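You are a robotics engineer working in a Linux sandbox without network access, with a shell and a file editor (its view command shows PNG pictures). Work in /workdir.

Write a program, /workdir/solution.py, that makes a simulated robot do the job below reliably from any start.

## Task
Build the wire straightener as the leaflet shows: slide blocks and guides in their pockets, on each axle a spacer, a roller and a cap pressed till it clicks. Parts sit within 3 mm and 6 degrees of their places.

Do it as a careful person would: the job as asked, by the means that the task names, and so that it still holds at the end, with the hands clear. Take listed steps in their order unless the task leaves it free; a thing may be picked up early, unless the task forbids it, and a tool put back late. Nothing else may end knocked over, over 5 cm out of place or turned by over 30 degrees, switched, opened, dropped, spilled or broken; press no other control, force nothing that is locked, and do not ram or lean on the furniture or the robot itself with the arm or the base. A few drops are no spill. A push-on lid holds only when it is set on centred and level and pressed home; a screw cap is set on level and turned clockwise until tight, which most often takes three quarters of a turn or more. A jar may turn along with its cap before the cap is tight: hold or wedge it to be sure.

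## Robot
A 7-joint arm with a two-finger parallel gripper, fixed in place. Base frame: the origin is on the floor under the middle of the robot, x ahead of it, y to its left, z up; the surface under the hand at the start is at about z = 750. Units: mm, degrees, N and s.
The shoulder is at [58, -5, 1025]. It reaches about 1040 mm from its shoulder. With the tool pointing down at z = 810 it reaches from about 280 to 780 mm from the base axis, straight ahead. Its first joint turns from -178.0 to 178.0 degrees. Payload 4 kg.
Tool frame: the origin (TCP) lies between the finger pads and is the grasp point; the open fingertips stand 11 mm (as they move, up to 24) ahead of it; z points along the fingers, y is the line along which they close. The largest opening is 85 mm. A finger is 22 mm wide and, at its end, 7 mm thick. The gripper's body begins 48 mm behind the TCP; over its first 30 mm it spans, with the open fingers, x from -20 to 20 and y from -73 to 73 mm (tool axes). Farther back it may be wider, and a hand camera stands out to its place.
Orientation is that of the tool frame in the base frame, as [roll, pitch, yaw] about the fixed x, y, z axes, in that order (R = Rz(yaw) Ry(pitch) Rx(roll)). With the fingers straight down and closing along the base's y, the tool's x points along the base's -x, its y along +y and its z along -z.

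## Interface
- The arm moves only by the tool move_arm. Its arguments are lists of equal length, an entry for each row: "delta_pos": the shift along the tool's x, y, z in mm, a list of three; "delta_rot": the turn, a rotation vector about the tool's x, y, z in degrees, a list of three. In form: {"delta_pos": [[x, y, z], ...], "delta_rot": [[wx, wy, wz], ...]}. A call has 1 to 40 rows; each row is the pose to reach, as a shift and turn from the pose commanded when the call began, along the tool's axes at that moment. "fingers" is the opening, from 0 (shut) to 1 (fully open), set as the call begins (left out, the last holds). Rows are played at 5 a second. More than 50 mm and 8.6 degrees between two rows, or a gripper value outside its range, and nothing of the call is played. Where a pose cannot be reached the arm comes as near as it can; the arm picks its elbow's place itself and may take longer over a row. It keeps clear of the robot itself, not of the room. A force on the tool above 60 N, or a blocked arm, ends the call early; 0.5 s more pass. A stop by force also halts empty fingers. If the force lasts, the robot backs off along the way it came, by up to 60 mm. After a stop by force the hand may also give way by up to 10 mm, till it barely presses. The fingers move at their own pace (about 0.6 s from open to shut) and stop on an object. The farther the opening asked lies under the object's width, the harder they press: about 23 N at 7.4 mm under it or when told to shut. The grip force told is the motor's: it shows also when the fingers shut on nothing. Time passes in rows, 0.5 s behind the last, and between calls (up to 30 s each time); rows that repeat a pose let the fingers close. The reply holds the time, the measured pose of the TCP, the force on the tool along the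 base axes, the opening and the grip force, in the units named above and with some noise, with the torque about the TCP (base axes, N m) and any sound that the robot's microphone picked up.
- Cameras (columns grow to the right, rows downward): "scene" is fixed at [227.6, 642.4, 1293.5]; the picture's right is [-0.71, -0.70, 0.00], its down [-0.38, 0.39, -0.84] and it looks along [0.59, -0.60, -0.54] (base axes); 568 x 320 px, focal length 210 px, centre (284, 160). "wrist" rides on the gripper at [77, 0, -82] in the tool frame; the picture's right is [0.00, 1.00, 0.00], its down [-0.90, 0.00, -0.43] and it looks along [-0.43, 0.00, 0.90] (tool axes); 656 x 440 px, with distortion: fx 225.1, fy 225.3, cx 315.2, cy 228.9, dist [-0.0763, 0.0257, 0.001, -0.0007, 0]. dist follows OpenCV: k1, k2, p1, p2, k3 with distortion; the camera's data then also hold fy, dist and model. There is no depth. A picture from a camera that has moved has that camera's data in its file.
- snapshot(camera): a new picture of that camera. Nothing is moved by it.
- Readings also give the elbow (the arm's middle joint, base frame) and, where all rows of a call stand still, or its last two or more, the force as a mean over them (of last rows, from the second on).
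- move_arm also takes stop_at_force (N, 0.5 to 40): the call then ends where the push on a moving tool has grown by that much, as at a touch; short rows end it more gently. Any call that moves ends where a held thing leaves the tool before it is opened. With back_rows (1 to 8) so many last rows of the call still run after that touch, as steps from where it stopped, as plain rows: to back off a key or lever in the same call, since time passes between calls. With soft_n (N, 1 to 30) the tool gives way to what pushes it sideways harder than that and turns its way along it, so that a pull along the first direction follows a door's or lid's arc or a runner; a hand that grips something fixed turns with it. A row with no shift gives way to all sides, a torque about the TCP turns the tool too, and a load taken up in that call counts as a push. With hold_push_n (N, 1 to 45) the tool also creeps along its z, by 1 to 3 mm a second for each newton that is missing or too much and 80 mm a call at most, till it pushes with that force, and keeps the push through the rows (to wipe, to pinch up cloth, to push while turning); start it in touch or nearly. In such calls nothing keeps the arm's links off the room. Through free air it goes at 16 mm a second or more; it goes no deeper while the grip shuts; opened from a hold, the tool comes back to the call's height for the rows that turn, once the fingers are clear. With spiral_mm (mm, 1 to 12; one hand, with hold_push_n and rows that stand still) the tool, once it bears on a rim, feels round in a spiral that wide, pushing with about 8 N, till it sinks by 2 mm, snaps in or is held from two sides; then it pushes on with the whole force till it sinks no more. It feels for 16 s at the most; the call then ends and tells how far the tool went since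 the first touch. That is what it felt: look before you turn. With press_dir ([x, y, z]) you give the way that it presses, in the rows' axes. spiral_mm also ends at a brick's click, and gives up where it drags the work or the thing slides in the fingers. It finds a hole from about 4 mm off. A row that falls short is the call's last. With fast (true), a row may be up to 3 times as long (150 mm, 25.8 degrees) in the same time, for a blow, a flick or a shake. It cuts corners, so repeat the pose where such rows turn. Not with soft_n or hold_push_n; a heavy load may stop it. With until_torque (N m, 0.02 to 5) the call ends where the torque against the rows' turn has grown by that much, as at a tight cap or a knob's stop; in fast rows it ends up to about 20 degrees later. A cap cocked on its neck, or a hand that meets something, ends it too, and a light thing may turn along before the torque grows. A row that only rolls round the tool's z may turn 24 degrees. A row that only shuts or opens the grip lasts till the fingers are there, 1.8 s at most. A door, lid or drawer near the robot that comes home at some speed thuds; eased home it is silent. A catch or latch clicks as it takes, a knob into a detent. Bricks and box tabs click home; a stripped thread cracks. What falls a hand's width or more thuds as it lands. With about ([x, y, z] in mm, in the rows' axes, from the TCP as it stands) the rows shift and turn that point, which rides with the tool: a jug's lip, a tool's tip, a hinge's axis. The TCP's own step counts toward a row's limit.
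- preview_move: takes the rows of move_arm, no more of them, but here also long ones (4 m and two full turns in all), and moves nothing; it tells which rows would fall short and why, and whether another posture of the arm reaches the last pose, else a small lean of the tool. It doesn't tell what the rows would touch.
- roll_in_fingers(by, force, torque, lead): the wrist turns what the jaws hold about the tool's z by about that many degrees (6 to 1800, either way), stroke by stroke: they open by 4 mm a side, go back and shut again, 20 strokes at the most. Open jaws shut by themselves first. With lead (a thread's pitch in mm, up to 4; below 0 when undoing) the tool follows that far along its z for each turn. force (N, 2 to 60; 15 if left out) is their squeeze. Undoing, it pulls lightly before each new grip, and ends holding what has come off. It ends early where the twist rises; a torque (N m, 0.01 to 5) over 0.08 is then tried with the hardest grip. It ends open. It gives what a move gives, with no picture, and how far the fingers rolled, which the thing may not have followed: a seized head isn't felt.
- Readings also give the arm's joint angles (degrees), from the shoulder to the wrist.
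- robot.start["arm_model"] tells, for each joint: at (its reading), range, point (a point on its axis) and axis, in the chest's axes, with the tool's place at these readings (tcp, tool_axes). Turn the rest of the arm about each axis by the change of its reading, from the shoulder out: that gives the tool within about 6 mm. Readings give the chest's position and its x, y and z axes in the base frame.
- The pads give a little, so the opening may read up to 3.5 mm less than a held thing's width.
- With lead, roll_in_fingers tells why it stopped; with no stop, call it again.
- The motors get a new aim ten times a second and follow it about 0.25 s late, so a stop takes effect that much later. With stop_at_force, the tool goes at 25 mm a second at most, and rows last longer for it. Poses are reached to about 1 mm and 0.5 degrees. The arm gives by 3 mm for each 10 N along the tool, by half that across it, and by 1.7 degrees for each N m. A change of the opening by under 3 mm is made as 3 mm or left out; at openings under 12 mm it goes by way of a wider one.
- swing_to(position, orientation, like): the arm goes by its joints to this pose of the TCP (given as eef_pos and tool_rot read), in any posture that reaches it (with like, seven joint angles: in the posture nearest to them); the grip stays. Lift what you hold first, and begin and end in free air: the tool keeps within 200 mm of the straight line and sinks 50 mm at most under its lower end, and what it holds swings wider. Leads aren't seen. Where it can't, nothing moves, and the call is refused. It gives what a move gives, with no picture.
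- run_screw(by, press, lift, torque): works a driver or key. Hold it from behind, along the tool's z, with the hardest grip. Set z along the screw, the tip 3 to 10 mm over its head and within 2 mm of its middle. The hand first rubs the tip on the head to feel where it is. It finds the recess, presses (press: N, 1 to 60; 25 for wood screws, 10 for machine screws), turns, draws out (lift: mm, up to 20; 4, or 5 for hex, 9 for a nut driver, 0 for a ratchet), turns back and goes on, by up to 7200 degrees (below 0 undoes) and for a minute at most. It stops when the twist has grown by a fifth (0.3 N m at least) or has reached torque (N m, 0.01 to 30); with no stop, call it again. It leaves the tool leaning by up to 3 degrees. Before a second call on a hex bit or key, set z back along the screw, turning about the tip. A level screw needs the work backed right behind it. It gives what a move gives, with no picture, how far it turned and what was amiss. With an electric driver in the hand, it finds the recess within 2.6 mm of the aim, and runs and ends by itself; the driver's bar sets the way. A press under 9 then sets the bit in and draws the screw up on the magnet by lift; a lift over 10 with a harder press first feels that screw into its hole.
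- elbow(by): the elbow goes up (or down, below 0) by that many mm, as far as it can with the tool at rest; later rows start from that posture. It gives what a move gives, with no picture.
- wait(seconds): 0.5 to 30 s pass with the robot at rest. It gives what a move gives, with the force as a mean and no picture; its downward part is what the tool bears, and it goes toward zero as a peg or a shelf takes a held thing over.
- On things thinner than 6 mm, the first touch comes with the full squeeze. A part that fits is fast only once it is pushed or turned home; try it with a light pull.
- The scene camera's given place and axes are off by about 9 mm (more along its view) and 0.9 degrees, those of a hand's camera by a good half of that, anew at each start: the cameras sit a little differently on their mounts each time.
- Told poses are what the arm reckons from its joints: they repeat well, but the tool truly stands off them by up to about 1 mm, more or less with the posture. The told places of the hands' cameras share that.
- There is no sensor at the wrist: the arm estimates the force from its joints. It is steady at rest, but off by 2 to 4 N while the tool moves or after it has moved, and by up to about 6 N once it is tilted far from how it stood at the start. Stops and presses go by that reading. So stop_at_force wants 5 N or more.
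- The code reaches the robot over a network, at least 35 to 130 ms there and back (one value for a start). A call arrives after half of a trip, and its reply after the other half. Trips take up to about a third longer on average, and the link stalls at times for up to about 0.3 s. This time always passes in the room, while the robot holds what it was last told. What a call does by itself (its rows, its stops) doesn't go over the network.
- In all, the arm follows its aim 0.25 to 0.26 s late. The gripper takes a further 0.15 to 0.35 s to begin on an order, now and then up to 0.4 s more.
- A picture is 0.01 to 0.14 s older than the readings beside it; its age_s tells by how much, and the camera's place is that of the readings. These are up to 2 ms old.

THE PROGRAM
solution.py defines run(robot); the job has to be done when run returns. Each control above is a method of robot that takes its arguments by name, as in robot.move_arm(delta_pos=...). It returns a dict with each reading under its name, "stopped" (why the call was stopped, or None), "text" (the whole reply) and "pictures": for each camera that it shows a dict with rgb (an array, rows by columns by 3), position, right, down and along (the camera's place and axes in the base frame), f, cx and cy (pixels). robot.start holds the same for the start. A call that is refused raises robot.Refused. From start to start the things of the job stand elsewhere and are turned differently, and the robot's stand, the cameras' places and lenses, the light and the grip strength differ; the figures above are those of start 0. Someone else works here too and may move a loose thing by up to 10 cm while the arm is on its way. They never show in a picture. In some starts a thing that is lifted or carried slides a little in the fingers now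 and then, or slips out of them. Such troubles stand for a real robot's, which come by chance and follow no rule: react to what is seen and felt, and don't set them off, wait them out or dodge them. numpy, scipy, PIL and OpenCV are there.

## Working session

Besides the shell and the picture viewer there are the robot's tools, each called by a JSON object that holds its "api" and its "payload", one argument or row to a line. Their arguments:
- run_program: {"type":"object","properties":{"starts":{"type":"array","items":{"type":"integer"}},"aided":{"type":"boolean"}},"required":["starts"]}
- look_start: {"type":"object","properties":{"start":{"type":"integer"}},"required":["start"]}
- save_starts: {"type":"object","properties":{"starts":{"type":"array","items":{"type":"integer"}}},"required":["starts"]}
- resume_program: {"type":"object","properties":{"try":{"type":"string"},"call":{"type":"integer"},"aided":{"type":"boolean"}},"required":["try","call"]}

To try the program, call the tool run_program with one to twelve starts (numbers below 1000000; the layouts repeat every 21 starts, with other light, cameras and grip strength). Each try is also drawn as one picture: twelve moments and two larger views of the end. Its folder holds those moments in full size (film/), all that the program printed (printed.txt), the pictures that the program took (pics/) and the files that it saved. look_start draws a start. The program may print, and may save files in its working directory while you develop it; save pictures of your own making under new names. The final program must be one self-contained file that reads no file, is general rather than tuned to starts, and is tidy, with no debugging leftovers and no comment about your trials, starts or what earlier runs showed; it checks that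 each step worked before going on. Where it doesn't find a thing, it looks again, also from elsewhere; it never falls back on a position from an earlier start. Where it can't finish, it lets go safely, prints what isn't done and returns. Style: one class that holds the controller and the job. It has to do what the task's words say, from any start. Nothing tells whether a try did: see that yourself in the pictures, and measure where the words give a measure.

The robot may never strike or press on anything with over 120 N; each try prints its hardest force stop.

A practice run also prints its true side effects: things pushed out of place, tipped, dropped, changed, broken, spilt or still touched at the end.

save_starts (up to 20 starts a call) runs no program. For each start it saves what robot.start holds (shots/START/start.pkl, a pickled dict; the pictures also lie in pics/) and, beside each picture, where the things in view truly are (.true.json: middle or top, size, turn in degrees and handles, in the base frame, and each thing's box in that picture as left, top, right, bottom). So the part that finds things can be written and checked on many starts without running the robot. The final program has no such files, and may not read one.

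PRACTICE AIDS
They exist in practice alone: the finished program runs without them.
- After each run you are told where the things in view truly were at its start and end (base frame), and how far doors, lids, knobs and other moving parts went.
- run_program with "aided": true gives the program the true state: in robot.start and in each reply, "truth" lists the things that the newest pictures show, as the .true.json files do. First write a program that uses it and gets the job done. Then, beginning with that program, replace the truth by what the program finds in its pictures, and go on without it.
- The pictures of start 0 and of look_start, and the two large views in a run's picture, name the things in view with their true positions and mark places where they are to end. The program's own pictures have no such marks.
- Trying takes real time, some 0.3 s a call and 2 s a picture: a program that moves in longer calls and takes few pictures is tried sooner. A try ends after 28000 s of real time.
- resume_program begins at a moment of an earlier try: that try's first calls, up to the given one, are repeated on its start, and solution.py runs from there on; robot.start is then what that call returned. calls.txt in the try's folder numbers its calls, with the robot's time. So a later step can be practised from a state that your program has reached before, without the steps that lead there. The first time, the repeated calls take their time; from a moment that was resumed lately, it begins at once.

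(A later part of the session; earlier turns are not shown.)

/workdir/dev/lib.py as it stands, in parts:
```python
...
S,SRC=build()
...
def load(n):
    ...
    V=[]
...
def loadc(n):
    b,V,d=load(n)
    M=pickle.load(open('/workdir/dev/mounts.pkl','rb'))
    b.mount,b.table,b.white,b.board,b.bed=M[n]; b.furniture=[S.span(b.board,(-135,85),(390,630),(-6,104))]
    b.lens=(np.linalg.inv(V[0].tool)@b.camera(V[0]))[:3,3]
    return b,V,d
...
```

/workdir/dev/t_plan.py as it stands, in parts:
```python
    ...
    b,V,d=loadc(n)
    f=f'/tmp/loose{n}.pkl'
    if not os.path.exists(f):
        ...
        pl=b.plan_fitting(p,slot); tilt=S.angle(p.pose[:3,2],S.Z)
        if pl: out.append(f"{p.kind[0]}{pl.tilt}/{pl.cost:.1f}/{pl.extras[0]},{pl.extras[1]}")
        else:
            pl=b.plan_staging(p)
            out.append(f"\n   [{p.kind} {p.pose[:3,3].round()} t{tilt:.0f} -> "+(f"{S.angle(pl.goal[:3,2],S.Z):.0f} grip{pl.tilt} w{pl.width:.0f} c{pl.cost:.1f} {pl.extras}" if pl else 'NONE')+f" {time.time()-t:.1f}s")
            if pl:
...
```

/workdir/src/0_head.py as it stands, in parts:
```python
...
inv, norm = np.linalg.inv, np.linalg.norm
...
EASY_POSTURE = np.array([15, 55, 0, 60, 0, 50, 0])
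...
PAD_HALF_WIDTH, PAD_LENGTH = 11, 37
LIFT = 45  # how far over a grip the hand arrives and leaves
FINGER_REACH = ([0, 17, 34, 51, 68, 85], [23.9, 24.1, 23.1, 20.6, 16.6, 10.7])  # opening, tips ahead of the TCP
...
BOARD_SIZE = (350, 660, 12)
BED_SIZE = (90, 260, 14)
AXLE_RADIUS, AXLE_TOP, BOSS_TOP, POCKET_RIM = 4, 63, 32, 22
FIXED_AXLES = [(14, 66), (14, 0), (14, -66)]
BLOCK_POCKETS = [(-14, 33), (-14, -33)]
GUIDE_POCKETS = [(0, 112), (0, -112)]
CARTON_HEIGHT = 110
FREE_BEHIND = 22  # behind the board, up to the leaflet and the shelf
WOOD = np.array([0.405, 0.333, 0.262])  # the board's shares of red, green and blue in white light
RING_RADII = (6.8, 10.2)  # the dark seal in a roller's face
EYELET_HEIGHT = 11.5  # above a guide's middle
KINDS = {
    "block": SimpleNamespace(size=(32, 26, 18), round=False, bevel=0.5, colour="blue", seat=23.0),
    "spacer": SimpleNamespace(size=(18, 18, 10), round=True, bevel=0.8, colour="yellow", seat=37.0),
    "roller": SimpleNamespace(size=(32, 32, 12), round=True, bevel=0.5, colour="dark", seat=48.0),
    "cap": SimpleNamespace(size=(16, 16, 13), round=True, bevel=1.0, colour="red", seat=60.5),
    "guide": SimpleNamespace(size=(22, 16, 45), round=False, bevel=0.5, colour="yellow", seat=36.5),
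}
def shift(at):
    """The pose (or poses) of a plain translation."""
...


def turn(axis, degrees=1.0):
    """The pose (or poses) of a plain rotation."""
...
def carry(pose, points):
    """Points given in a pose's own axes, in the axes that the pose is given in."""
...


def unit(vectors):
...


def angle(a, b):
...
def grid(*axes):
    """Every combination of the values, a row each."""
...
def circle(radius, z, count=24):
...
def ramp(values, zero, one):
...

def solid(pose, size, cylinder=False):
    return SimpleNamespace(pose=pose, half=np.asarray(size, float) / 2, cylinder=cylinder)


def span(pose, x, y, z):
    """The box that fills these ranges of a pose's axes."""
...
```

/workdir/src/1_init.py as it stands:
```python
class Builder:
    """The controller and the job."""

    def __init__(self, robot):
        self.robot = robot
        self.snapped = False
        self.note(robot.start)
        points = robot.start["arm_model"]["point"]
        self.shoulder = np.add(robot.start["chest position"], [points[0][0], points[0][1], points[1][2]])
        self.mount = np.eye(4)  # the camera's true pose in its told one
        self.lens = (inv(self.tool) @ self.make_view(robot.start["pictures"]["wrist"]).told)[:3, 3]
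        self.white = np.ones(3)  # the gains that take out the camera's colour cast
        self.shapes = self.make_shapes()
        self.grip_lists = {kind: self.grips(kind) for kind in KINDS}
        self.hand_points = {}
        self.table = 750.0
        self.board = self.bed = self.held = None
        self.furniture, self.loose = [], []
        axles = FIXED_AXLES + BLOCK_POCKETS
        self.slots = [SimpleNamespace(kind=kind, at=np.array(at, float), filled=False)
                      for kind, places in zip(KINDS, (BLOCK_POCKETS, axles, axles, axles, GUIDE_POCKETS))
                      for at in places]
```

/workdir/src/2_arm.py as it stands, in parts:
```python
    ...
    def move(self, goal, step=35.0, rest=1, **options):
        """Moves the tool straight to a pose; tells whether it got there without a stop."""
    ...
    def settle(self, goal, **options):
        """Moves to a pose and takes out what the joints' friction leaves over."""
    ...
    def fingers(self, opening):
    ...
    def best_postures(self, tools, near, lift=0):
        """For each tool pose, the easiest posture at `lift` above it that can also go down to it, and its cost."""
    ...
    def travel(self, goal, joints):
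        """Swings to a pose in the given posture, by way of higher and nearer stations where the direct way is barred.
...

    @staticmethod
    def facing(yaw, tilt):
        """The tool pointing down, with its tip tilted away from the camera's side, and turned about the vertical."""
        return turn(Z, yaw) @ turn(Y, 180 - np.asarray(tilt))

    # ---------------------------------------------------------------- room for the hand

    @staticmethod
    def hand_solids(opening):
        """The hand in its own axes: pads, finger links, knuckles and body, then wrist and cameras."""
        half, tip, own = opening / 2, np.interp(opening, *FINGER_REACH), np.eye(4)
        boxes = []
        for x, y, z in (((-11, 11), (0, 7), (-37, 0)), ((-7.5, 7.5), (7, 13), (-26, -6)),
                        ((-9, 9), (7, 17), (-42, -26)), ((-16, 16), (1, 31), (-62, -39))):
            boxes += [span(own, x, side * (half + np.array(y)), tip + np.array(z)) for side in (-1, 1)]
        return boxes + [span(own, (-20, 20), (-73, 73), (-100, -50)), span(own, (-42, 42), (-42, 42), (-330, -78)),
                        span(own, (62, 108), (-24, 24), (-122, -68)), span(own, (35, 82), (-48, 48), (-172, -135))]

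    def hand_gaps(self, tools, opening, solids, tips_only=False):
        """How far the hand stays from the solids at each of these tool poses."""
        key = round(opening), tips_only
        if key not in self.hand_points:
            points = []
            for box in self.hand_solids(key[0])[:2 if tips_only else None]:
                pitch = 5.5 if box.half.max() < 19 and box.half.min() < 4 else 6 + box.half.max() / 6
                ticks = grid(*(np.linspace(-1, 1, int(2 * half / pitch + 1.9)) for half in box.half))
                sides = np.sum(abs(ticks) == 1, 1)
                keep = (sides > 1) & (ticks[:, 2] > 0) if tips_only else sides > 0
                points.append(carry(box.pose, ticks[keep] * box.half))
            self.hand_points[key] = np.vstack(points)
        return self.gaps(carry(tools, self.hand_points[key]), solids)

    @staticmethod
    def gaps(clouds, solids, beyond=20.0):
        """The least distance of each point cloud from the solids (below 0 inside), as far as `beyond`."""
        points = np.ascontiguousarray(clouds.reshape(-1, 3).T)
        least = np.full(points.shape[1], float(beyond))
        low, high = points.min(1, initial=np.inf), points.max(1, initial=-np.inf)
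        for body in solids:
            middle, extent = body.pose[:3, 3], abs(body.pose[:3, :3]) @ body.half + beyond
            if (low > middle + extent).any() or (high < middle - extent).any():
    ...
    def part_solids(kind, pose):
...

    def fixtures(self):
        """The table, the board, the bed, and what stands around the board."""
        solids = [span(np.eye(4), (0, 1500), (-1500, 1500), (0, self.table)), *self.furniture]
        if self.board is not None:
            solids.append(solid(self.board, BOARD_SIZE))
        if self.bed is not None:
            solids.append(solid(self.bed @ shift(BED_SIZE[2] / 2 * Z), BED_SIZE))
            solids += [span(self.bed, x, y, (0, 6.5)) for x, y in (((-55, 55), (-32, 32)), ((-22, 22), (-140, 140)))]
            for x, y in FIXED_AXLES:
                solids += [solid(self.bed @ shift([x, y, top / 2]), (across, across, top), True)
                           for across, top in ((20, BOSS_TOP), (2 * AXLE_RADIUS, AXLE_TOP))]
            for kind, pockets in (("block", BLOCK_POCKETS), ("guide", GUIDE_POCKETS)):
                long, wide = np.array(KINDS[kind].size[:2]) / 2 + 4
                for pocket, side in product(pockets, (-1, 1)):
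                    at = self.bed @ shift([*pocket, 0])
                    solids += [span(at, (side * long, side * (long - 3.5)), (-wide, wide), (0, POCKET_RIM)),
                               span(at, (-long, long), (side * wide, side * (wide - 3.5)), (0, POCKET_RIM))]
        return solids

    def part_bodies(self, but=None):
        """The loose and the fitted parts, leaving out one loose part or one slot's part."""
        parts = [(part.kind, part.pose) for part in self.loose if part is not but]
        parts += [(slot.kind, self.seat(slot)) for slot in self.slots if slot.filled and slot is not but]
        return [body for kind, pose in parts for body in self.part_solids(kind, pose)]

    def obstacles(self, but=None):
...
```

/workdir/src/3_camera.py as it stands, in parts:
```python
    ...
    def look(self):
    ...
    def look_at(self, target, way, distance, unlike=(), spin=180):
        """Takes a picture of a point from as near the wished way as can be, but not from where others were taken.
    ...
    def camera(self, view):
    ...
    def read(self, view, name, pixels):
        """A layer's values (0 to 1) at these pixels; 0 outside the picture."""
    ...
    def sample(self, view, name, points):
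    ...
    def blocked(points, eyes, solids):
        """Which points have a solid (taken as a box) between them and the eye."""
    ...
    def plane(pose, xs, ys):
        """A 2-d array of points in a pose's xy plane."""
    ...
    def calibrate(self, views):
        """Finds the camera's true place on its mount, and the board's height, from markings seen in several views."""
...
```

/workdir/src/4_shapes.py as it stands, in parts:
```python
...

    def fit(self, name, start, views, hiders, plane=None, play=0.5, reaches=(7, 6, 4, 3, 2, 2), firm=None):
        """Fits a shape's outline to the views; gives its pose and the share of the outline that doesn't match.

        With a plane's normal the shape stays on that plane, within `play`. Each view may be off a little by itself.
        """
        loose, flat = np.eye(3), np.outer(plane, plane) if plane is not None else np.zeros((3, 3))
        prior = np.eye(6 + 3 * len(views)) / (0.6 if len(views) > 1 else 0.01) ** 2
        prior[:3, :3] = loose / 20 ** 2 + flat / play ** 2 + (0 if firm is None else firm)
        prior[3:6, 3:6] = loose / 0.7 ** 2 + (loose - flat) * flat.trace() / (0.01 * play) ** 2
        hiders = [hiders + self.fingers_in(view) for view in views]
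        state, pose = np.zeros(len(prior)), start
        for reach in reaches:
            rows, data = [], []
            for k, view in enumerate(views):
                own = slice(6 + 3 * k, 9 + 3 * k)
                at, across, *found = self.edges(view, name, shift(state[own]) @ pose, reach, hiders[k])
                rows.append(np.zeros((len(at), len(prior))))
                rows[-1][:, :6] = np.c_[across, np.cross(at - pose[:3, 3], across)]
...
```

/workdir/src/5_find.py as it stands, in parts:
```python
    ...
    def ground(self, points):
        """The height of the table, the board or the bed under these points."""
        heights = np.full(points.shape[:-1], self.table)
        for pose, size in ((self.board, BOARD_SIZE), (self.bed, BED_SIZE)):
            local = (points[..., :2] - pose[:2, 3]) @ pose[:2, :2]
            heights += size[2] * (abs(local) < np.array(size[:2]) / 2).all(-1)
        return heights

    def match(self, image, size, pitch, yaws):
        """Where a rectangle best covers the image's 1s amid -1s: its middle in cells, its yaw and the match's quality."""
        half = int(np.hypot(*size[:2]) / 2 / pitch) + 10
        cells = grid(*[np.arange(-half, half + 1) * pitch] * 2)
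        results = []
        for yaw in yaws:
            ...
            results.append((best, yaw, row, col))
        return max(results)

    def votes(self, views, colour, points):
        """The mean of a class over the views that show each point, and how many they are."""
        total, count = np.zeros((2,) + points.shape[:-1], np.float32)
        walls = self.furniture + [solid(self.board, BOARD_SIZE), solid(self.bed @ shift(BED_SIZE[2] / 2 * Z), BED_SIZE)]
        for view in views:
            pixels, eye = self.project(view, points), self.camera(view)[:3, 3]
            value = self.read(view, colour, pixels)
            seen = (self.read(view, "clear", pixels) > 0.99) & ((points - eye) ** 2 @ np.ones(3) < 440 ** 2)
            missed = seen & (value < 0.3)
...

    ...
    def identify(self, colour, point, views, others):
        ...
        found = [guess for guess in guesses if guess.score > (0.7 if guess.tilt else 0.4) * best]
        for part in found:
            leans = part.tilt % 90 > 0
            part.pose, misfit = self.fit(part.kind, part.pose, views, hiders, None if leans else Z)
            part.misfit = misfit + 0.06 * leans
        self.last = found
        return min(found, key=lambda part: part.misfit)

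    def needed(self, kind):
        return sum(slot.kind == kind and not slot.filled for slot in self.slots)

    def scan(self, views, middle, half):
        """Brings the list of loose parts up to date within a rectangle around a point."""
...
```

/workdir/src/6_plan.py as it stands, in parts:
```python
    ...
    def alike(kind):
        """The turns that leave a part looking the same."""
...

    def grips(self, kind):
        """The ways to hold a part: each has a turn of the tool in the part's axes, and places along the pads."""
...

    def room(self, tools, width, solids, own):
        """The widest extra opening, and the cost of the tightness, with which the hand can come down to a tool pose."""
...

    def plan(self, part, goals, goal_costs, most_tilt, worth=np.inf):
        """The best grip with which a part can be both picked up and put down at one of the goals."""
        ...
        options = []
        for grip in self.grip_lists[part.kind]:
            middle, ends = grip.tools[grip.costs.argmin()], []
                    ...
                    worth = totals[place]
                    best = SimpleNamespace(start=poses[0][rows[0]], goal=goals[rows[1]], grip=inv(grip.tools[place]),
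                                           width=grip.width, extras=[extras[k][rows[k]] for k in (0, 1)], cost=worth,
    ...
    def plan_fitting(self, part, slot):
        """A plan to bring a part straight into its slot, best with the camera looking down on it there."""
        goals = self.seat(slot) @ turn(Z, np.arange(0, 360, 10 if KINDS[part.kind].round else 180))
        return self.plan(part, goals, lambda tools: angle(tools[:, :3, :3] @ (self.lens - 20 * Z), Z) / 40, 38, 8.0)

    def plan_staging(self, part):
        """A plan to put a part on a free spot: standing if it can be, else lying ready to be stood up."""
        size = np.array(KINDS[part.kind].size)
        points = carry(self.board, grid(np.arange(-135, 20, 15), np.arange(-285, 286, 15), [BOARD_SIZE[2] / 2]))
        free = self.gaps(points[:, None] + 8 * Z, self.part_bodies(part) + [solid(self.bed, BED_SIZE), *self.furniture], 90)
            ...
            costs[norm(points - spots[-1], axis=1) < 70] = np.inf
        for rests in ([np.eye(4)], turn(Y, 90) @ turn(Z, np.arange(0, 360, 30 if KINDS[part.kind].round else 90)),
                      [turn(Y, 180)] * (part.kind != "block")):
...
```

```bash
cd /workdir && cat > /tmp/t14.py <<'E'
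import sys; sys.path.insert(0,'/workdir/dev')
from lib import *
n=17; b,V,d=loadc(n); b.loose=pickle.load(open(f'/tmp/loose{n}.pkl','rb'))
b.furniture=[S.span(b.board,(-135,85),(398,630),(-6,104)),S.span(b.board,(210,600),(-900,-60),(-20,600)),S.span(b.board@S.shift([212,0,-6])@S.turn(S.Y,15),(0,300),(-100,900),(-50,600))]
p=[p for p in b.loose if p.kind=='block' and p.pose[0,3]>700][0]; print(p.pose.round(2))
if p.pose[2,2]<0: p.pose=p.pose@S.turn(S.Y,180)
for g in b.grip_lists['block']:
    for P in p.pose@b.alike('block'):
        T=P@g.tools; m=T[g.costs.argmin()]; tilt=S.angle(m[:3,2],-S.Z)
        if tilt<75:
            c=b.best_postures(m[None],S.EASY_POSTURE,45)[1][0]
            if np.isfinite(c):
                tips=b.hand_gaps(T,g.width+4,b.obstacles(p),True); full=b.hand_gaps(T,g.width+4,b.obstacles(p))
                print(g.width,g.tilt,round(tilt),m[:3,2].round(2),round(c,2),tips.max().round(1),full.max().round(1))
E
python3 /tmp/t14.py
```

```text
[[-3.0000e-01 -9.3000e-01 -2.1000e-01  7.1399e+02]
 [ 7.6000e-01 -3.6000e-01  5.5000e-01  5.7312e+02]
 [-5.8000e-01  1.0000e-02  8.1000e-01  7.6507e+02]
 [ 0.0000e+00  0.0000e+00  0.0000e+00  1.0000e+00]]
31.999999999999993 -70 74 [ 0.95  0.15 -0.28] 1.15 2.6 -11.6
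31.999999999999993 -65 70 [ 0.93  0.1  -0.35] 0.85 2.6 -10.1
31.999999999999993 -60 66 [ 0.91  0.04 -0.41] 0.64 2.5 -11.4
31.999999999999993 -55 62 [ 0.88 -0.02 -0.47] 0.51 2.5 -12.5
31.999999999999993 -50 58 [ 0.85 -0.07 -0.53] 0.44 2.4 -15.8
31.999999999999993 50 58 [ 0.85 -0.07 -0.53] 0.85 2.4 -18.4
31.999999999999993 55 62 [ 0.88 -0.02 -0.47] 0.79 2.5 -20.3
31.999999999999993 60 66 [ 0.91  0.04 -0.41] 0.79 2.5 -27.5
31.999999999999993 65 70 [ 0.93  0.1  -0.35] 0.85 2.6 -36.2
31.999999999999993 70 74 [ 0.95  0.15 -0.28] 1.08 2.6 -44.9
```

```bash
cd /workdir && python3 - <<'E'
s=open('src/0_head.py').read()
s=s.replace('''FREE_BEHIND = 22  # behind the board, up to the leaflet and the shelf
''','''FREE_BEHIND = 35  # behind the board, up to the shelf and the leaflet
''')
s=s.replace('''def solid(pose''','''def leeway(axis, along, across):
    """The weights that let a vector stray this far along an axis and across it."""
    share = np.outer(unit(axis), unit(axis))
    return share / along ** 2 + (np.eye(3) - share) / across ** 2


def solid(pose''')
s=s.replace('''class Builder:''','''# How a fitted shape may shift (mm) and turn (degrees) from its first guess.
RESTING = leeway(Z, 0.5, 20), leeway(Z, 40, 0.3)
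NEARBY = leeway(Z, 0.5, 3), leeway(Z, 3, 0.3)
FREE = leeway(Z, 20, 20), leeway(Z, 40, 40)


class Builder:''')
for k,v in (('"blue", seat=23.0','"blue", seat=23.0, entry=8, rights=20'),('"yellow", seat=37.0','"yellow", seat=37.0, entry=31, rights=30'),('"dark", seat=48.0','"dark", seat=48.0, entry=21, rights=35'),('"red", seat=60.5','"red", seat=60.5, entry=9, rights=24'),('"yellow", seat=36.5','"yellow", seat=36.5, entry=8, rights=0')):
    s=s.replace(k,v)
s=s.replace("KINDS = {","# seat: height in the bed; entry: depth of its way in; rights: a tilt from which it still settles upright\nKINDS = {")
open('src/0_head.py','w').write(s)

s=open('src/1_init.py').read()
s=s.replace("self.grip_lists = {kind: self.grips(kind) for kind in KINDS}\n        self.hand_points = {}\n","self.hand_points, self.grip_lists = {}, {}\n")
s=s.replace("self.furniture, self.loose = [], []","self.furniture, self.loose, self.troubles = [], [], []")
open('src/1_init.py','w').write(s)

s=open('src/4_shapes.py').read()
a=s.index('    def fit(self'); b=s.index('        hiders = [hiders + self.fingers_in')
s=s[:a]+'''    def fit(self, name, start, views, hiders, freedom, reaches=(7, 6, 4, 3, 2, 2)):
        """Fits a shape's outline to the views; gives its pose and the share of the outline that doesn't match.

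        Each of several views may be off a little by itself, as the arm's readings are.
        """
        prior = np.eye(6 + 3 * len(views)) / (0.6 if len(views) > 1 else 0.01) ** 2
        prior[:3, :3], prior[3:6, 3:6] = freedom[0], freedom[1] * np.degrees(1) ** 2
'''+s[b:]
s+='''
    def turn_right_way(self, part, views, hiders):
        """Tells a part's two ends apart by its axle, hole or eyelet, and notes whether the views showed enough."""
        size, evidence = KINDS[part.kind].size, 0.0
        if part.kind == "guide":
            normals, layer, sign = np.repeat([Y, -Y], 6, 0), "yellow", -1
            points = normals * size[1] / 2 + EYELET_HEIGHT * Z + np.tile(circle(3.5, 0, 6)[:, [0, 2, 1]], (2, 1))
        elif part.kind == "block":
            normals, layer, sign, points = np.tile(Z, (6, 1)), "blue", -1, circle(1, size[2] / 2 + 4, 6)
        else:
            normals, layer, sign, points = np.tile(-Z, (6, 1)), "dark", 1, circle(1.5, -size[2] / 2, 6)
        poses = part.pose, part.pose @ turn(Y, 180)
        for view, (pose, side) in product(views, zip(poses, (1, -1))):
            at, eye = carry(pose, points), self.camera(view)[:3, 3]
            facing = ramp(np.sum(normals @ pose[:3, :3].T * unit(eye - at), 1), 0.2, 0.6)
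            facing *= ~self.blocked(at, eye, hiders) * (self.sample(view, "clear", at) > 0.99)
            evidence += side * sign * facing @ (self.sample(view, layer, at) - 0.45) / 6
        if part.kind == "block" and abs(part.pose[2, 2]) > 0.6:
            evidence = part.pose[2, 2]
        part.sure = part.kind in ("spacer", "roller") or abs(evidence) > 0.2
        part.pose = poses[int(evidence < 0 if abs(evidence) > 0.1 and part.kind not in ("spacer", "roller")
                              else part.pose[2, 2] < 0)]
        part.marked = part.pose[:3, :3] @ normals[0]
'''
open('src/4_shapes.py','w').write(s)

s=open('src/5_find.py').read()
a=s.index('        for part in found:\n            leans'); b=s.index('    def needed')
s=s[:a]+'''        for part in found:
            leans = part.tilt % 90 > 0
            part.pose, misfit = self.fit(part.kind, part.pose, views, hiders, FREE if leans else RESTING)
            corners = carry(part.pose, self.shapes[part.kind].vertices)
            part.misfit = misfit + leans * (0.08 + np.clip(0.03 * (abs(min(corners[:, 2] - self.ground(corners))) - 2), 0, 0.1))
        self.last = found
        part = min(found, key=lambda part: part.misfit)
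        self.turn_right_way(part, views, hiders)
        return part

'''+s[b:]
a=s.index('    def match('); b=s.index('    def votes(')
s=s[:a]+'''    @staticmethod
    def match(image, points, size, yaws):
        """Where a rectangle best covers the image's 1s amid its -1s: the match's quality and the rectangle's pose."""
        pitch = norm(points[0, 1] - points[0, 0])
        half = int(np.hypot(*size[:2]) / 2 / pitch) + 10
        cells = grid(*[np.arange(-half, half + 1) * pitch] * 2)
        results = []
        for yaw in yaws:
            out = (abs(cells @ turn(Z, yaw)[:2, :2]) - np.array(size[:2]) / 2).max(1).reshape(2 * half + 1, -1)
            kernel = (out < 0) / np.sum(out < 0) - ((out > 0) & (out < 20)) / np.sum((out > 0) & (out < 20))
            _, best, _, (col, row) = cv2.minMaxLoc(cv2.filter2D(image, -1, kernel / 2, borderType=cv2.BORDER_CONSTANT))
            results.append((best, shift(points[row, col]) @ turn(Z, yaw)))
        return max(results, key=lambda result: result[0])

    def find_board(self):
        """Finds the board roughly, from high above, and takes its wood as the measure of colour."""
        points = self.plane(shift((self.table + BOARD_SIZE[2]) * Z), np.arange(250, 1050, 4), np.arange(-600, 900, 4))
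        aim = np.array([600, 100, self.table])
        for aside in (0, 0, 250, -250, 0):
            view = self.look_at(aim + aside * Y, Z - 0.3 * X, 390)
            rgb, seen = self.sample(view, "rgb", points), self.sample(view, "clear", points) > 0.99
            shares = rgb / (rgb.sum(-1, keepdims=True) + 0.02)
            warm = shares[..., 0] - shares[..., 1]
            wood = np.clip((warm - np.percentile(warm[seen], [15, 85]).mean()) / 0.02, -1, 1) * seen
            quality, top = self.match(wood, points, BOARD_SIZE, np.arange(-30, 31, 2))
            if quality > 0.55 and norm(top[:2, 3] - (aim + aside * Y)[:2]) < 110:
                self.board = top @ shift(-BOARD_SIZE[2] / 2 * Z)
                self.white = WOOD / np.median(shares[seen & (self.ground(points) > self.table)], 0)
                view.maps.clear()
                return view
            if quality > 0.3:
                aim = top[:3, 3]
        raise RuntimeError("the kit board can't be found")

    def find_furniture(self, views):
        """Marks off the shelf and the leaflet behind the board, and the carton beside it."""
        floor, back = self.board @ shift(-BOARD_SIZE[2] / 2 * Z), BOARD_SIZE[0] / 2 + FREE_BEHIND
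        self.furniture = [span(floor, (back, 600), (-900, -60), (-20, 700)),
                          span(floor @ shift(back * X) @ turn(Y, 15), (0, 400), (-100, 900), (-100, 700))]
        xs, ys = np.arange(-300, back - 30, 3), np.arange(-600, 601, 3)
        points = self.plane(floor, xs, ys)
        brown = (self.votes(views, "brown", points, 900)[0] * max(2 / len(views), 1) > 0.85) & (abs(ys) > BOARD_SIZE[1] / 2 + 25)
        brown = cv2.morphologyEx(brown.astype(np.uint8), cv2.MORPH_OPEN, np.ones((30, 30), np.uint8))
        for col, row, cols, rows, _ in cv2.connectedComponentsWithStats(brown)[2][1:]:
            near = min(ys[col], ys[col + cols - 1], key=abs)
            self.furniture.append(span(floor, (xs[row] - 3, xs[row + rows - 1] + 3), (0.995 * near, 2 * near), (0, CARTON_HEIGHT)))

    def find_bed(self, views):
        """Finds the bed on the board; tells whether it did."""
        self.bed = None
        points = self.plane(self.board @ shift((BOARD_SIZE[2] / 2 + BED_SIZE[2]) * Z),
                            *(np.arange(-size / 2, size / 2, 2) for size in BOARD_SIZE[:2]))
        _, top = self.match(2 * self.votes(views, "iron", points)[0] - 1, points, BED_SIZE, [0])
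        top[:3, :3] = self.board[:3, :3]
        self.bed = top @ shift(-BED_SIZE[2] * Z)
        self.bed, misfit = self.fit("bed", self.bed, views, self.bed_fittings(), RESTING)
        return misfit < 0.55

    def survey(self, afresh):
        """Looks the whole bench over for loose parts; afresh, it first finds the board, the bed and the camera's place."""
        if afresh:
            self.find_furniture([self.find_board()])
        stray = self.random.uniform(-35, 35, 2) * (not afresh)
        views = []
        for x, y, spin in ([(90, y, 180) for y in (-340, -170, 0, 170, 310)]
                           + [(-110, y, spin) for y, spin in ((310, 140), (150, 90), (0, 180), (-170, 260), (-340, 200))]):
            target = carry(self.board, np.array([[x + stray[0], y + stray[1], 0]]))[0]
            views.append(self.look_at(target, Z - 0.2 * X, 250, spin=spin))
        if afresh:
            if not self.calibrate(views):
                raise RuntimeError("the camera couldn't be calibrated")
            self.board, misfit = self.fit("board", self.board, views, [], RESTING, (16, 10, 5, 3, 2, 2))
            self.find_furniture(views)
            if misfit > 0.55 or not self.find_bed(views):
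                raise RuntimeError("the board and the bed can't be made out")
        self.loose = []
        self.scan(views, self.board[:3, 3] - 50 * X, (260, 500))

'''+s[b:]
s=s.replace('''        for pose, size in ((self.board, BOARD_SIZE), (self.bed, BED_SIZE)):
''','''        for pose, size in ((self.board, BOARD_SIZE), (self.bed, BED_SIZE))[:1 if self.bed is None else 2]:
''')
s=s.replace("def votes(self, views, colour, points):","def votes(self, views, colour, points, farthest=440):").replace("< 440 ** 2","< farthest ** 2")
s=s.replace('''        walls = self.furniture + [solid(self.board, BOARD_SIZE), solid(self.bed @ shift(BED_SIZE[2] / 2 * Z), BED_SIZE)]
''','''        walls = self.furniture + self.slabs()
''')
s+='''
    def examine(self, part):
        """Looks closely at a part till its pose is certain; gives it as now seen, or None if it isn't there."""
        point, kind, views = part.pose[:3, 3], part.kind, []
        for count in range(1, 6):
            side = part.pose[:3, 2] if part.sure else part.marked
            way = Z + (count > 1) * (-1) ** count * 0.8 * unit(side * [1, 1, 0] - 0.05 * X)
            views.append(self.look_at(point, way, 175, views))
            if count == 1:
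                continue
            self.scan(views, point, (70, 70))
            near = [other for other in self.loose if other.kind == kind and norm(other.pose[:3, 3] - point) < 25]
            if not near:
                if count > 2:
                    return None
                continue
            part = min(near, key=lambda other: norm(other.pose[:3, 3] - point))
            if part.sure and part.misfit < 0.3 + 0.05 * count and (count > 2 or part.pose[2, 2] > 0.99):
                break
        return part

    def search(self, point):
        """Looks for parts that have moved or fallen around a point."""
        point = np.append(point[:2], self.table + BOARD_SIZE[2])
        views = []
        for way in (Z, Z - 0.5 * Y, Z + 0.5 * Y):
            views.append(self.look_at(point, way, 260, views))
        self.scan(views, point, (150, 170))
'''
open('src/5_find.py','w').write(s)

s=open('src/2_arm.py').read()
a=s.index('    def fixtures(self)'); b=s.index('    def part_bodies')
s=s[:a]+'''    def slabs(self):
        """The board and the bed's plate, as far as they have been found."""
        return [solid(pose @ shift(height * Z), size) for pose, height, size in
                ((self.board, 0, BOARD_SIZE), (self.bed, BED_SIZE[2] / 2, BED_SIZE)) if pose is not None]

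    def bed_fittings(self):
        """The cleats that hold the bed, and its bosses, axles and pocket rims."""
        if self.bed is None:
            return []
        solids = []
        for side in (-1, 1):
            solids += [span(self.bed, (46 * side, 55 * side), (-32, 32), (0, 6.5)),
                       span(self.bed, (-22, 22), (131 * side, 140 * side), (0, 6.5))]
        for x, y in FIXED_AXLES:
            solids += [solid(self.bed @ shift([x, y, top / 2]), (across, across, top), True)
                       for across, top in ((20, BOSS_TOP), (2 * AXLE_RADIUS, AXLE_TOP))]
        for kind, pockets in (("block", BLOCK_POCKETS), ("guide", GUIDE_POCKETS)):
            long, wide = np.array(KINDS[kind].size[:2]) / 2 + 4
            for pocket, side in product(pockets, (-1, 1)):
                at = self.bed @ shift([*pocket, 0])
                solids += [span(at, (side * long, side * (long - 3.5)), (-wide, wide), (0, POCKET_RIM)),
                           span(at, (-long, long), (side * wide, side * (wide - 3.5)), (0, POCKET_RIM))]
        return solids

    def fixtures(self):
        table = span(np.eye(4), (0, 1500), (-1500, 1500), (0, self.table))
        return [table] + self.furniture + self.slabs() + self.bed_fittings()

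'''+s[b:]
open('src/2_arm.py','w').write(s)

s=open('src/6_plan.py').read()
a=s.index('    def grips(self'); b=s.index('    def room(')
s=s[:a]+'''    def grips(self, kind, by_axle):
        """The ways to hold a part: for each turn of the tool in the part's axes, its places along the pads."""
        if (kind, by_axle) in self.grip_lists:
            return self.grip_lists[kind, by_axle]
        spec, found = KINDS[kind], []
        own = self.part_solids(kind, np.eye(4))
        if by_axle:
            sides = [(own[1].pose @ turn(Z, yaw), 2 * own[1].half, 1.0) for yaw in range(0, 180, 15)]
        else:
            sides = [(np.eye(4), spec.size, 0.0)] + [(turn(Z, 90), spec.size, 0.2)] * (not spec.round)
            sides += [(turn(X, 90), spec.size, 0.5)] * (kind != "block")
        for (side, size, penalty), tilt in product(sides, np.arange(-180, 180, 10 if by_axle else 5)):
            long, width, high = size if by_axle else abs(np.array(size) @ side[:3, :3]).round()
            on_line = by_axle or (spec.round and side[2, 2] > 0.5)
            face = grid([0] if on_line else np.arange(0.5 - long / 2, long / 2), [0], np.arange(0.5 - high / 2, high / 2))
            if spec.round and not on_line:
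                face = face[norm(face, axis=1) < long / 2]
            lean = turn(Y, 180 - tilt)
            face = face @ lean[:3, :3]
            places = grid(np.arange(-12, 13, 3), [0], face[:, 2].min() + np.arange(4, 22, 1.25))
            beside = face - places[:, None]
            covered = np.sum((abs(beside[..., 0]) < PAD_HALF_WIDTH - 2.5) & (beside[..., 2] < 0), 1)
            hold = covered if on_line else np.sqrt(covered) * 0.7
            tools = side @ lean @ shift(places - np.interp(width, *FINGER_REACH) * Z)
            costs = penalty + 10 / np.clip(hold, 1, 13) + (places[:, 0] / 14) ** 2 + 0.004 * places[:, 2]
            good = (hold > 3) & (self.hand_gaps(tools, width + 6, own, True) > 2.4)
            if good.any():
                found.append(SimpleNamespace(tools=tools[good], costs=costs[good], width=width, tilt=tilt))
        self.grip_lists[kind, by_axle] = found
        return found

'''+s[b:]
s=s.replace("def plan(self, part, goals, goal_costs, most_tilt, worth=np.inf):","def plan(self, part, goals, goal_costs, most_tilt, worth, by_axle=False):").replace("for grip in self.grip_lists[part.kind]:","for grip in self.grips(part.kind, by_axle):")
s=s.replace("(self.lens - 20 * Z), Z) / 40, 38, 8.0)","(self.lens - 20 * Z), Z) / 40, 36, 4.6 + 1.5 * len(self.troubles_at(slot)))").replace(" + 1.5 * len(self.troubles_at(slot))","")
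a=s.index('        for rests in ([np.eye(4)]')
s=s[:a]+'''        spins = turn(Z, np.arange(0, 360, 30 if spec.round else 90))
        rests = [np.eye(4)[None]] + [turn(Y, spec.rights * share) @ spins for share in (0.5, 1) if spec.rights]
        rests += [turn(Y, 90) @ spins] + [turn(Y, 180)[None]] * (part.kind != "block")
        for by_axle, turns in product((False, True)[:1 + (part.kind == "block")], rests):
            turns = shift(np.outer(-carry(turns, self.corners(part.kind))[..., 2].min(1), Z)) @ turns
            goals = (shift(spots)[:, None, None] @ turn(Z, np.arange(0, 360, 20))[:, None] @ turns).reshape(-1, 4, 4)
            ready = (angle(goals[:, :3, 2], self.shoulder - goals[:, :3, 3]) / 90) ** 2 * (abs(goals[:, 2, 2]) < 0.5)
            plan = self.plan(part, goals, lambda tools: ready, 56, 9.0, by_axle)
            if plan:
                return plan
        return None
'''
s=s.replace("        size = np.array(KINDS[part.kind].size)\n        points = carry(self.board","        spec = KINDS[part.kind]\n        points = carry(self.board")
open('src/6_plan.py','w').write(s)
s=open('src/1_init.py').read()
s=s.replace("        self.table = 750.0\n","        self.random = np.random.default_rng(0)\n        self.table = 750.0\n")
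open('src/1_init.py','w').write(s)
E
cat > src/7_job.py <<'E'

    # ---------------------------------------------------------------- handling parts

    def arrive(self, tool):
        """Swings to just above a tool pose."""
        joints, costs = self.best_postures(tool[None], (self.joints + EASY_POSTURE) / 2, LIFT)
        if not np.isfinite(costs[0]) or not self.travel(shift(LIFT * Z) @ tool, joints[0]):
            raise RuntimeError("there is no way there")

    def rise(self, by, **options):
        return self.move(shift(by * Z) @ self.tool, **options)

    def check_hold(self):
        if self.opening < self.held.width - 3.5:
            raise RuntimeError(f"the {self.held.kind} slipped out of the fingers")

    def pick(self, part, plan):
        """Makes sure from above that the part is still there, grips it and lifts it."""
        self.fingers(plan.width + plan.extras[0])
        self.arrive(plan.start @ plan.tool)
        pose, misfit = self.fit(part.kind, plan.start, [self.look()], self.obstacles(part), NEARBY)
        if misfit > max(0.5, part.misfit + 0.25) or norm(pose[:3, 3] - plan.start[:3, 3]) > 4:
            raise RuntimeError(f"the {part.kind} isn't where it was")
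        tool = pose @ plan.tool
        self.move(shift(20 * Z) @ tool, step=12, stop_at_force=12)
        if not self.settle(tool, step=4, stop_at_force=8) and self.tool[2, 3] > tool[2, 3] + 2.5:
            raise RuntimeError(f"the fingers met something over the {part.kind}")
        self.fingers(0)
        if not -3.5 < self.opening - plan.width < 3:
            self.fingers(plan.width + plan.extras[0])
            raise RuntimeError(f"the grip on the {part.kind} is wrong")
        grip = inv(plan.tool)
        grip[[0, 2], 3] = (inv(self.tool) @ pose)[[0, 2], 3]
        self.held = SimpleNamespace(kind=part.kind, grip=grip, width=plan.width)
        self.loose = [other for other in self.loose if other is not part]
        self.rise(LIFT, step=15)
        self.check_hold()

    def let_go(self, extra):
        """Takes the load off the arm, opens the fingers and draws them up and away."""
        if self.force[2] > 6:
            self.rise(0.15 * self.force[2])
        self.fingers(self.held.width + extra)
        self.held = None
        self.rise(LIFT, step=12, stop_at_force=15)

    def see_held(self, view):
        """Finds how the part sits in the fingers; tells how far it has slid."""
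        start = self.tool @ self.held.grip
        sight, closing = start[:3, 3] - self.camera(view)[:3, 3], self.tool[:3, 1]
        pose, misfit = self.fit(self.held.kind, start, [view], [], (leeway(sight, 0.3, 5), leeway(closing, 0.7, 0.3)))
        if misfit > 0.45 or norm(pose[:3, 3] - start[:3, 3]) > 2:
            freedom = leeway(sight, 3, 10), leeway(closing, 15, 0.5)
            pose, misfit = min((self.fit(self.held.kind, shift(self.tool[:3, :3] @ slid) @ start, [view], [], freedom)
                                for slid in grid([-4, 0, 4], [0], [0, 5, 10])), key=lambda found: found[1])
        if misfit > 0.7:
            raise RuntimeError(f"the {self.held.kind} can't be made out in the fingers")
        self.held.grip = inv(self.tool) @ pose

    def set_down(self, plan):
        """Puts the held part on its free spot."""
        self.arrive(plan.goal @ inv(self.held.grip))
        self.check_hold()
        tool = plan.goal @ inv(self.held.grip)
        self.move(shift(12 * Z) @ tool, step=12, stop_at_force=10)
        self.move(shift(-3 * Z) @ tool, step=1.5, stop_at_force=6)
        kind = self.held.kind
        self.let_go(plan.extras[1])
        self.loose.append(SimpleNamespace(kind=kind, pose=plan.goal, misfit=0, sure=True))

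    def aim(self, goal, height):
        """Holds the part this high over its seat, by a picture of both; gives the seat's pose as seen from there."""
        self.move(shift(height * Z) @ goal @ inv(self.held.grip), step=10, rest=2, stop_at_force=10)
        self.check_hold()
        view = self.look()
        self.see_held(view)
        hiders = self.bed_fittings() + self.part_bodies() + self.part_solids(self.held.kind, self.tool @ self.held.grip)
        bed, misfit = self.fit("bed", self.bed, [view], hiders, NEARBY)
        if misfit > 0.6 or norm(bed[:3, 3] - self.bed[:3, 3]) > 5:
            self.bed_moved = True
            raise RuntimeError("the bed isn't where it was")
        return bed @ inv(self.bed) @ goal

    def insert(self, slot, plan):
        """Brings the held part over its slot and feels it down to its seat."""
        entry = KINDS[slot.kind].entry

        def height():
            return (self.tool @ self.held.grip)[2, 3] - seat[2, 3]

        self.arrive(plan.goal @ inv(self.held.grip))
        self.check_hold()
        offsets = np.vstack([np.zeros((2, 3)), circle(1.5, 0, 6), circle(3, 0, 9)])
        for attempt, offset in enumerate(offsets):
            if attempt in (0, 1, 8):
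                seat = self.aim(plan.goal, entry + 7)
            self.settle(shift(offset + (entry + 4) * Z) @ seat @ inv(self.held.grip), stop_at_force=8)
            self.rise(-height() - 2.5, step=2, stop_at_force=8)
            self.check_hold()
            if height() < entry - 4.5:
                break
            self.rise(5)
        else:
            raise RuntimeError(f"the {slot.kind} won't go in")
        self.snapped = False
        for force in (14, 20, 26):
            if self.snapped if slot.kind == "cap" else height() < 1.2:
                break
            self.rise(-height() - force / 3, step=1, stop_at_force=force)
        self.check_hold()
        home = self.snapped if slot.kind == "cap" else height() < 3
        self.let_go(plan.extras[1])
        slot.filled = True
        if not home:
            raise RuntimeError(f"the {slot.kind} didn't go home")
        if not self.is_seated(slot, [self.look()]):
            slot.filled = False
            raise RuntimeError(f"the {slot.kind} doesn't sit in its place")

    def is_seated(self, slot, views):
        seat = self.seat(slot)
        pose, misfit = self.fit(slot.kind, seat, views, self.obstacles(slot), NEARBY)
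        return misfit < 0.7 and norm(pose[:3, 3] - seat[:3, 3]) < 3

    # ---------------------------------------------------------------- the job

    def choose(self, kind):
        """The loose part of a kind that promises the least trouble, as seen from close by."""
        def effort(part):
            failures = sum(norm(part.pose[:2, 3] - place[:2]) < 25 for place in self.troubles)
            return failures + part.misfit + 0.3 * (part.pose[2, 2] < 0.9) + norm(part.pose[:3, 3] - self.shoulder) / 2000

        if not any(part.kind == kind for part in self.loose):
            self.survey(False)
        part = min((part for part in self.loose if part.kind == kind), key=effort, default=None)
        if part is None:
            raise RuntimeError(f"no {kind} can be found")
        self.focus = part.pose[:3, 3]
        part = self.examine(part)
        if part is None:
            raise RuntimeError(f"the {kind} isn't where it was")
        return part

    def step(self, slot):
        """Fits a part into the slot, or else brings one into a better place for that."""
        part = self.choose(slot.kind)
        plan = self.plan_fitting(part, slot)
        if plan:
            self.pick(part, plan)
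            self.insert(slot, plan)
            return
        neighbours = [other for other in self.loose if norm(other.pose[:3, 3] - part.pose[:3, 3]) < 70]
        for other in sorted(neighbours, key=lambda other: norm(other.pose[:3, 3] - part.pose[:3, 3])):
            plan = self.plan_staging(other)
            if plan:
                self.pick(other, plan)
                self.set_down(plan)
                return
        raise RuntimeError(f"there is no way to grip the {slot.kind}")

    def recover(self):
        """Frees the hand after a setback, and looks again where it happened."""
        place = self.tool[:3, 3]
        self.troubles.append(self.focus)
        if self.held and self.opening < self.held.width - 3.5:
            self.held = None
            self.fingers(40)
        else:
            place = self.focus
        if self.tool[2, 3] < self.table + 110:
            self.rise(30, step=10, stop_at_force=15)
        if self.held:
            part = SimpleNamespace(kind=self.held.kind, pose=self.tool @ self.held.grip)
            self.set_down(self.plan_staging(part))
        self.search(place)

    def build(self):
        self.survey(True)
        for slot in self.slots:
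            for _ in range(8):
                if slot.filled:
                    break
                try:
                    self.step(slot)
                except RuntimeError as setback:
                    print(f"setback: {setback}")
                    self.recover()
        for slot in self.slots:
            if not slot.filled:
                print(f"not done: the {slot.kind} at {slot.at}")


def run(robot):
    Builder(robot).build()
E
python3 - <<'E'
s=open('/workdir/src/6_plan.py').read()
s=s.replace("grip=inv(grip.tools[place]),","tool=grip.tools[place],")
open('/workdir/src/6_plan.py','w').write(s)
s=open('/workdir/dev/t_plan.py').read()
s=s.replace("f=f'/tmp/loose{n}.pkl'","f=f'/tmp/looseb{n}.pkl'")
s=s.replace("        if pl: out.append(f\"{p.kind[0]}{pl.tilt}/{pl.cost:.1f}/{pl.extras[0]},{pl.extras[1]}\")","        if pl: pass")
s=s.replace("t{tilt:.0f} -> ","t{tilt:.0f} sure{p.sure:d} -> ")
open('/workdir/dev/t_plan.py','w').write(s)
E
export OMP_NUM_THREADS=1 OPENBLAS_NUM_THREADS=1; (timeout 500 python3 dev/t_plan.py 1 2 3 5 6 7 8 > /tmp/a.txt 2>&1 &  timeout 500 python3 dev/t_plan.py 10 11 12 13 14 15 17 > /tmp/b.txt 2>&1; wait); cat /tmp/a.txt /tmp/b.txt | sed 's#\[14, 14\]##g'
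```

```text
Traceback (most recent call last):
  File "/workdir/dev/t_plan.py", line 8, in <module>
    b.scan([v for v in V if v.tag=='survey'],b.board[:3,3]+[-50,-30,0],(250,480))
    ~~~~~~^^^^^^^^^^^^^^^^^^^^^^^^^^^^^^^^^^^^^^^^^^^^^^^^^^^^^^^^^^^^^^^^^^^^^^^
  File "/workdir/solution.py", line 858, in scan
  File "/workdir/solution.py", line 831, in identify
NameError: name 'RESTING' is not defined
Traceback (most recent call last):
  File "/workdir/dev/t_plan.py", line 8, in <module>
    b.scan([v for v in V if v.tag=='survey'],b.board[:3,3]+[-50,-30,0],(250,480))
    ~~~~~~^^^^^^^^^^^^^^^^^^^^^^^^^^^^^^^^^^^^^^^^^^^^^^^^^^^^^^^^^^^^^^^^^^^^^^^
  File "/workdir/solution.py", line 858, in scan
  File "/workdir/solution.py", line 831, in identify
NameError: name 'RESTING' is not defined
```

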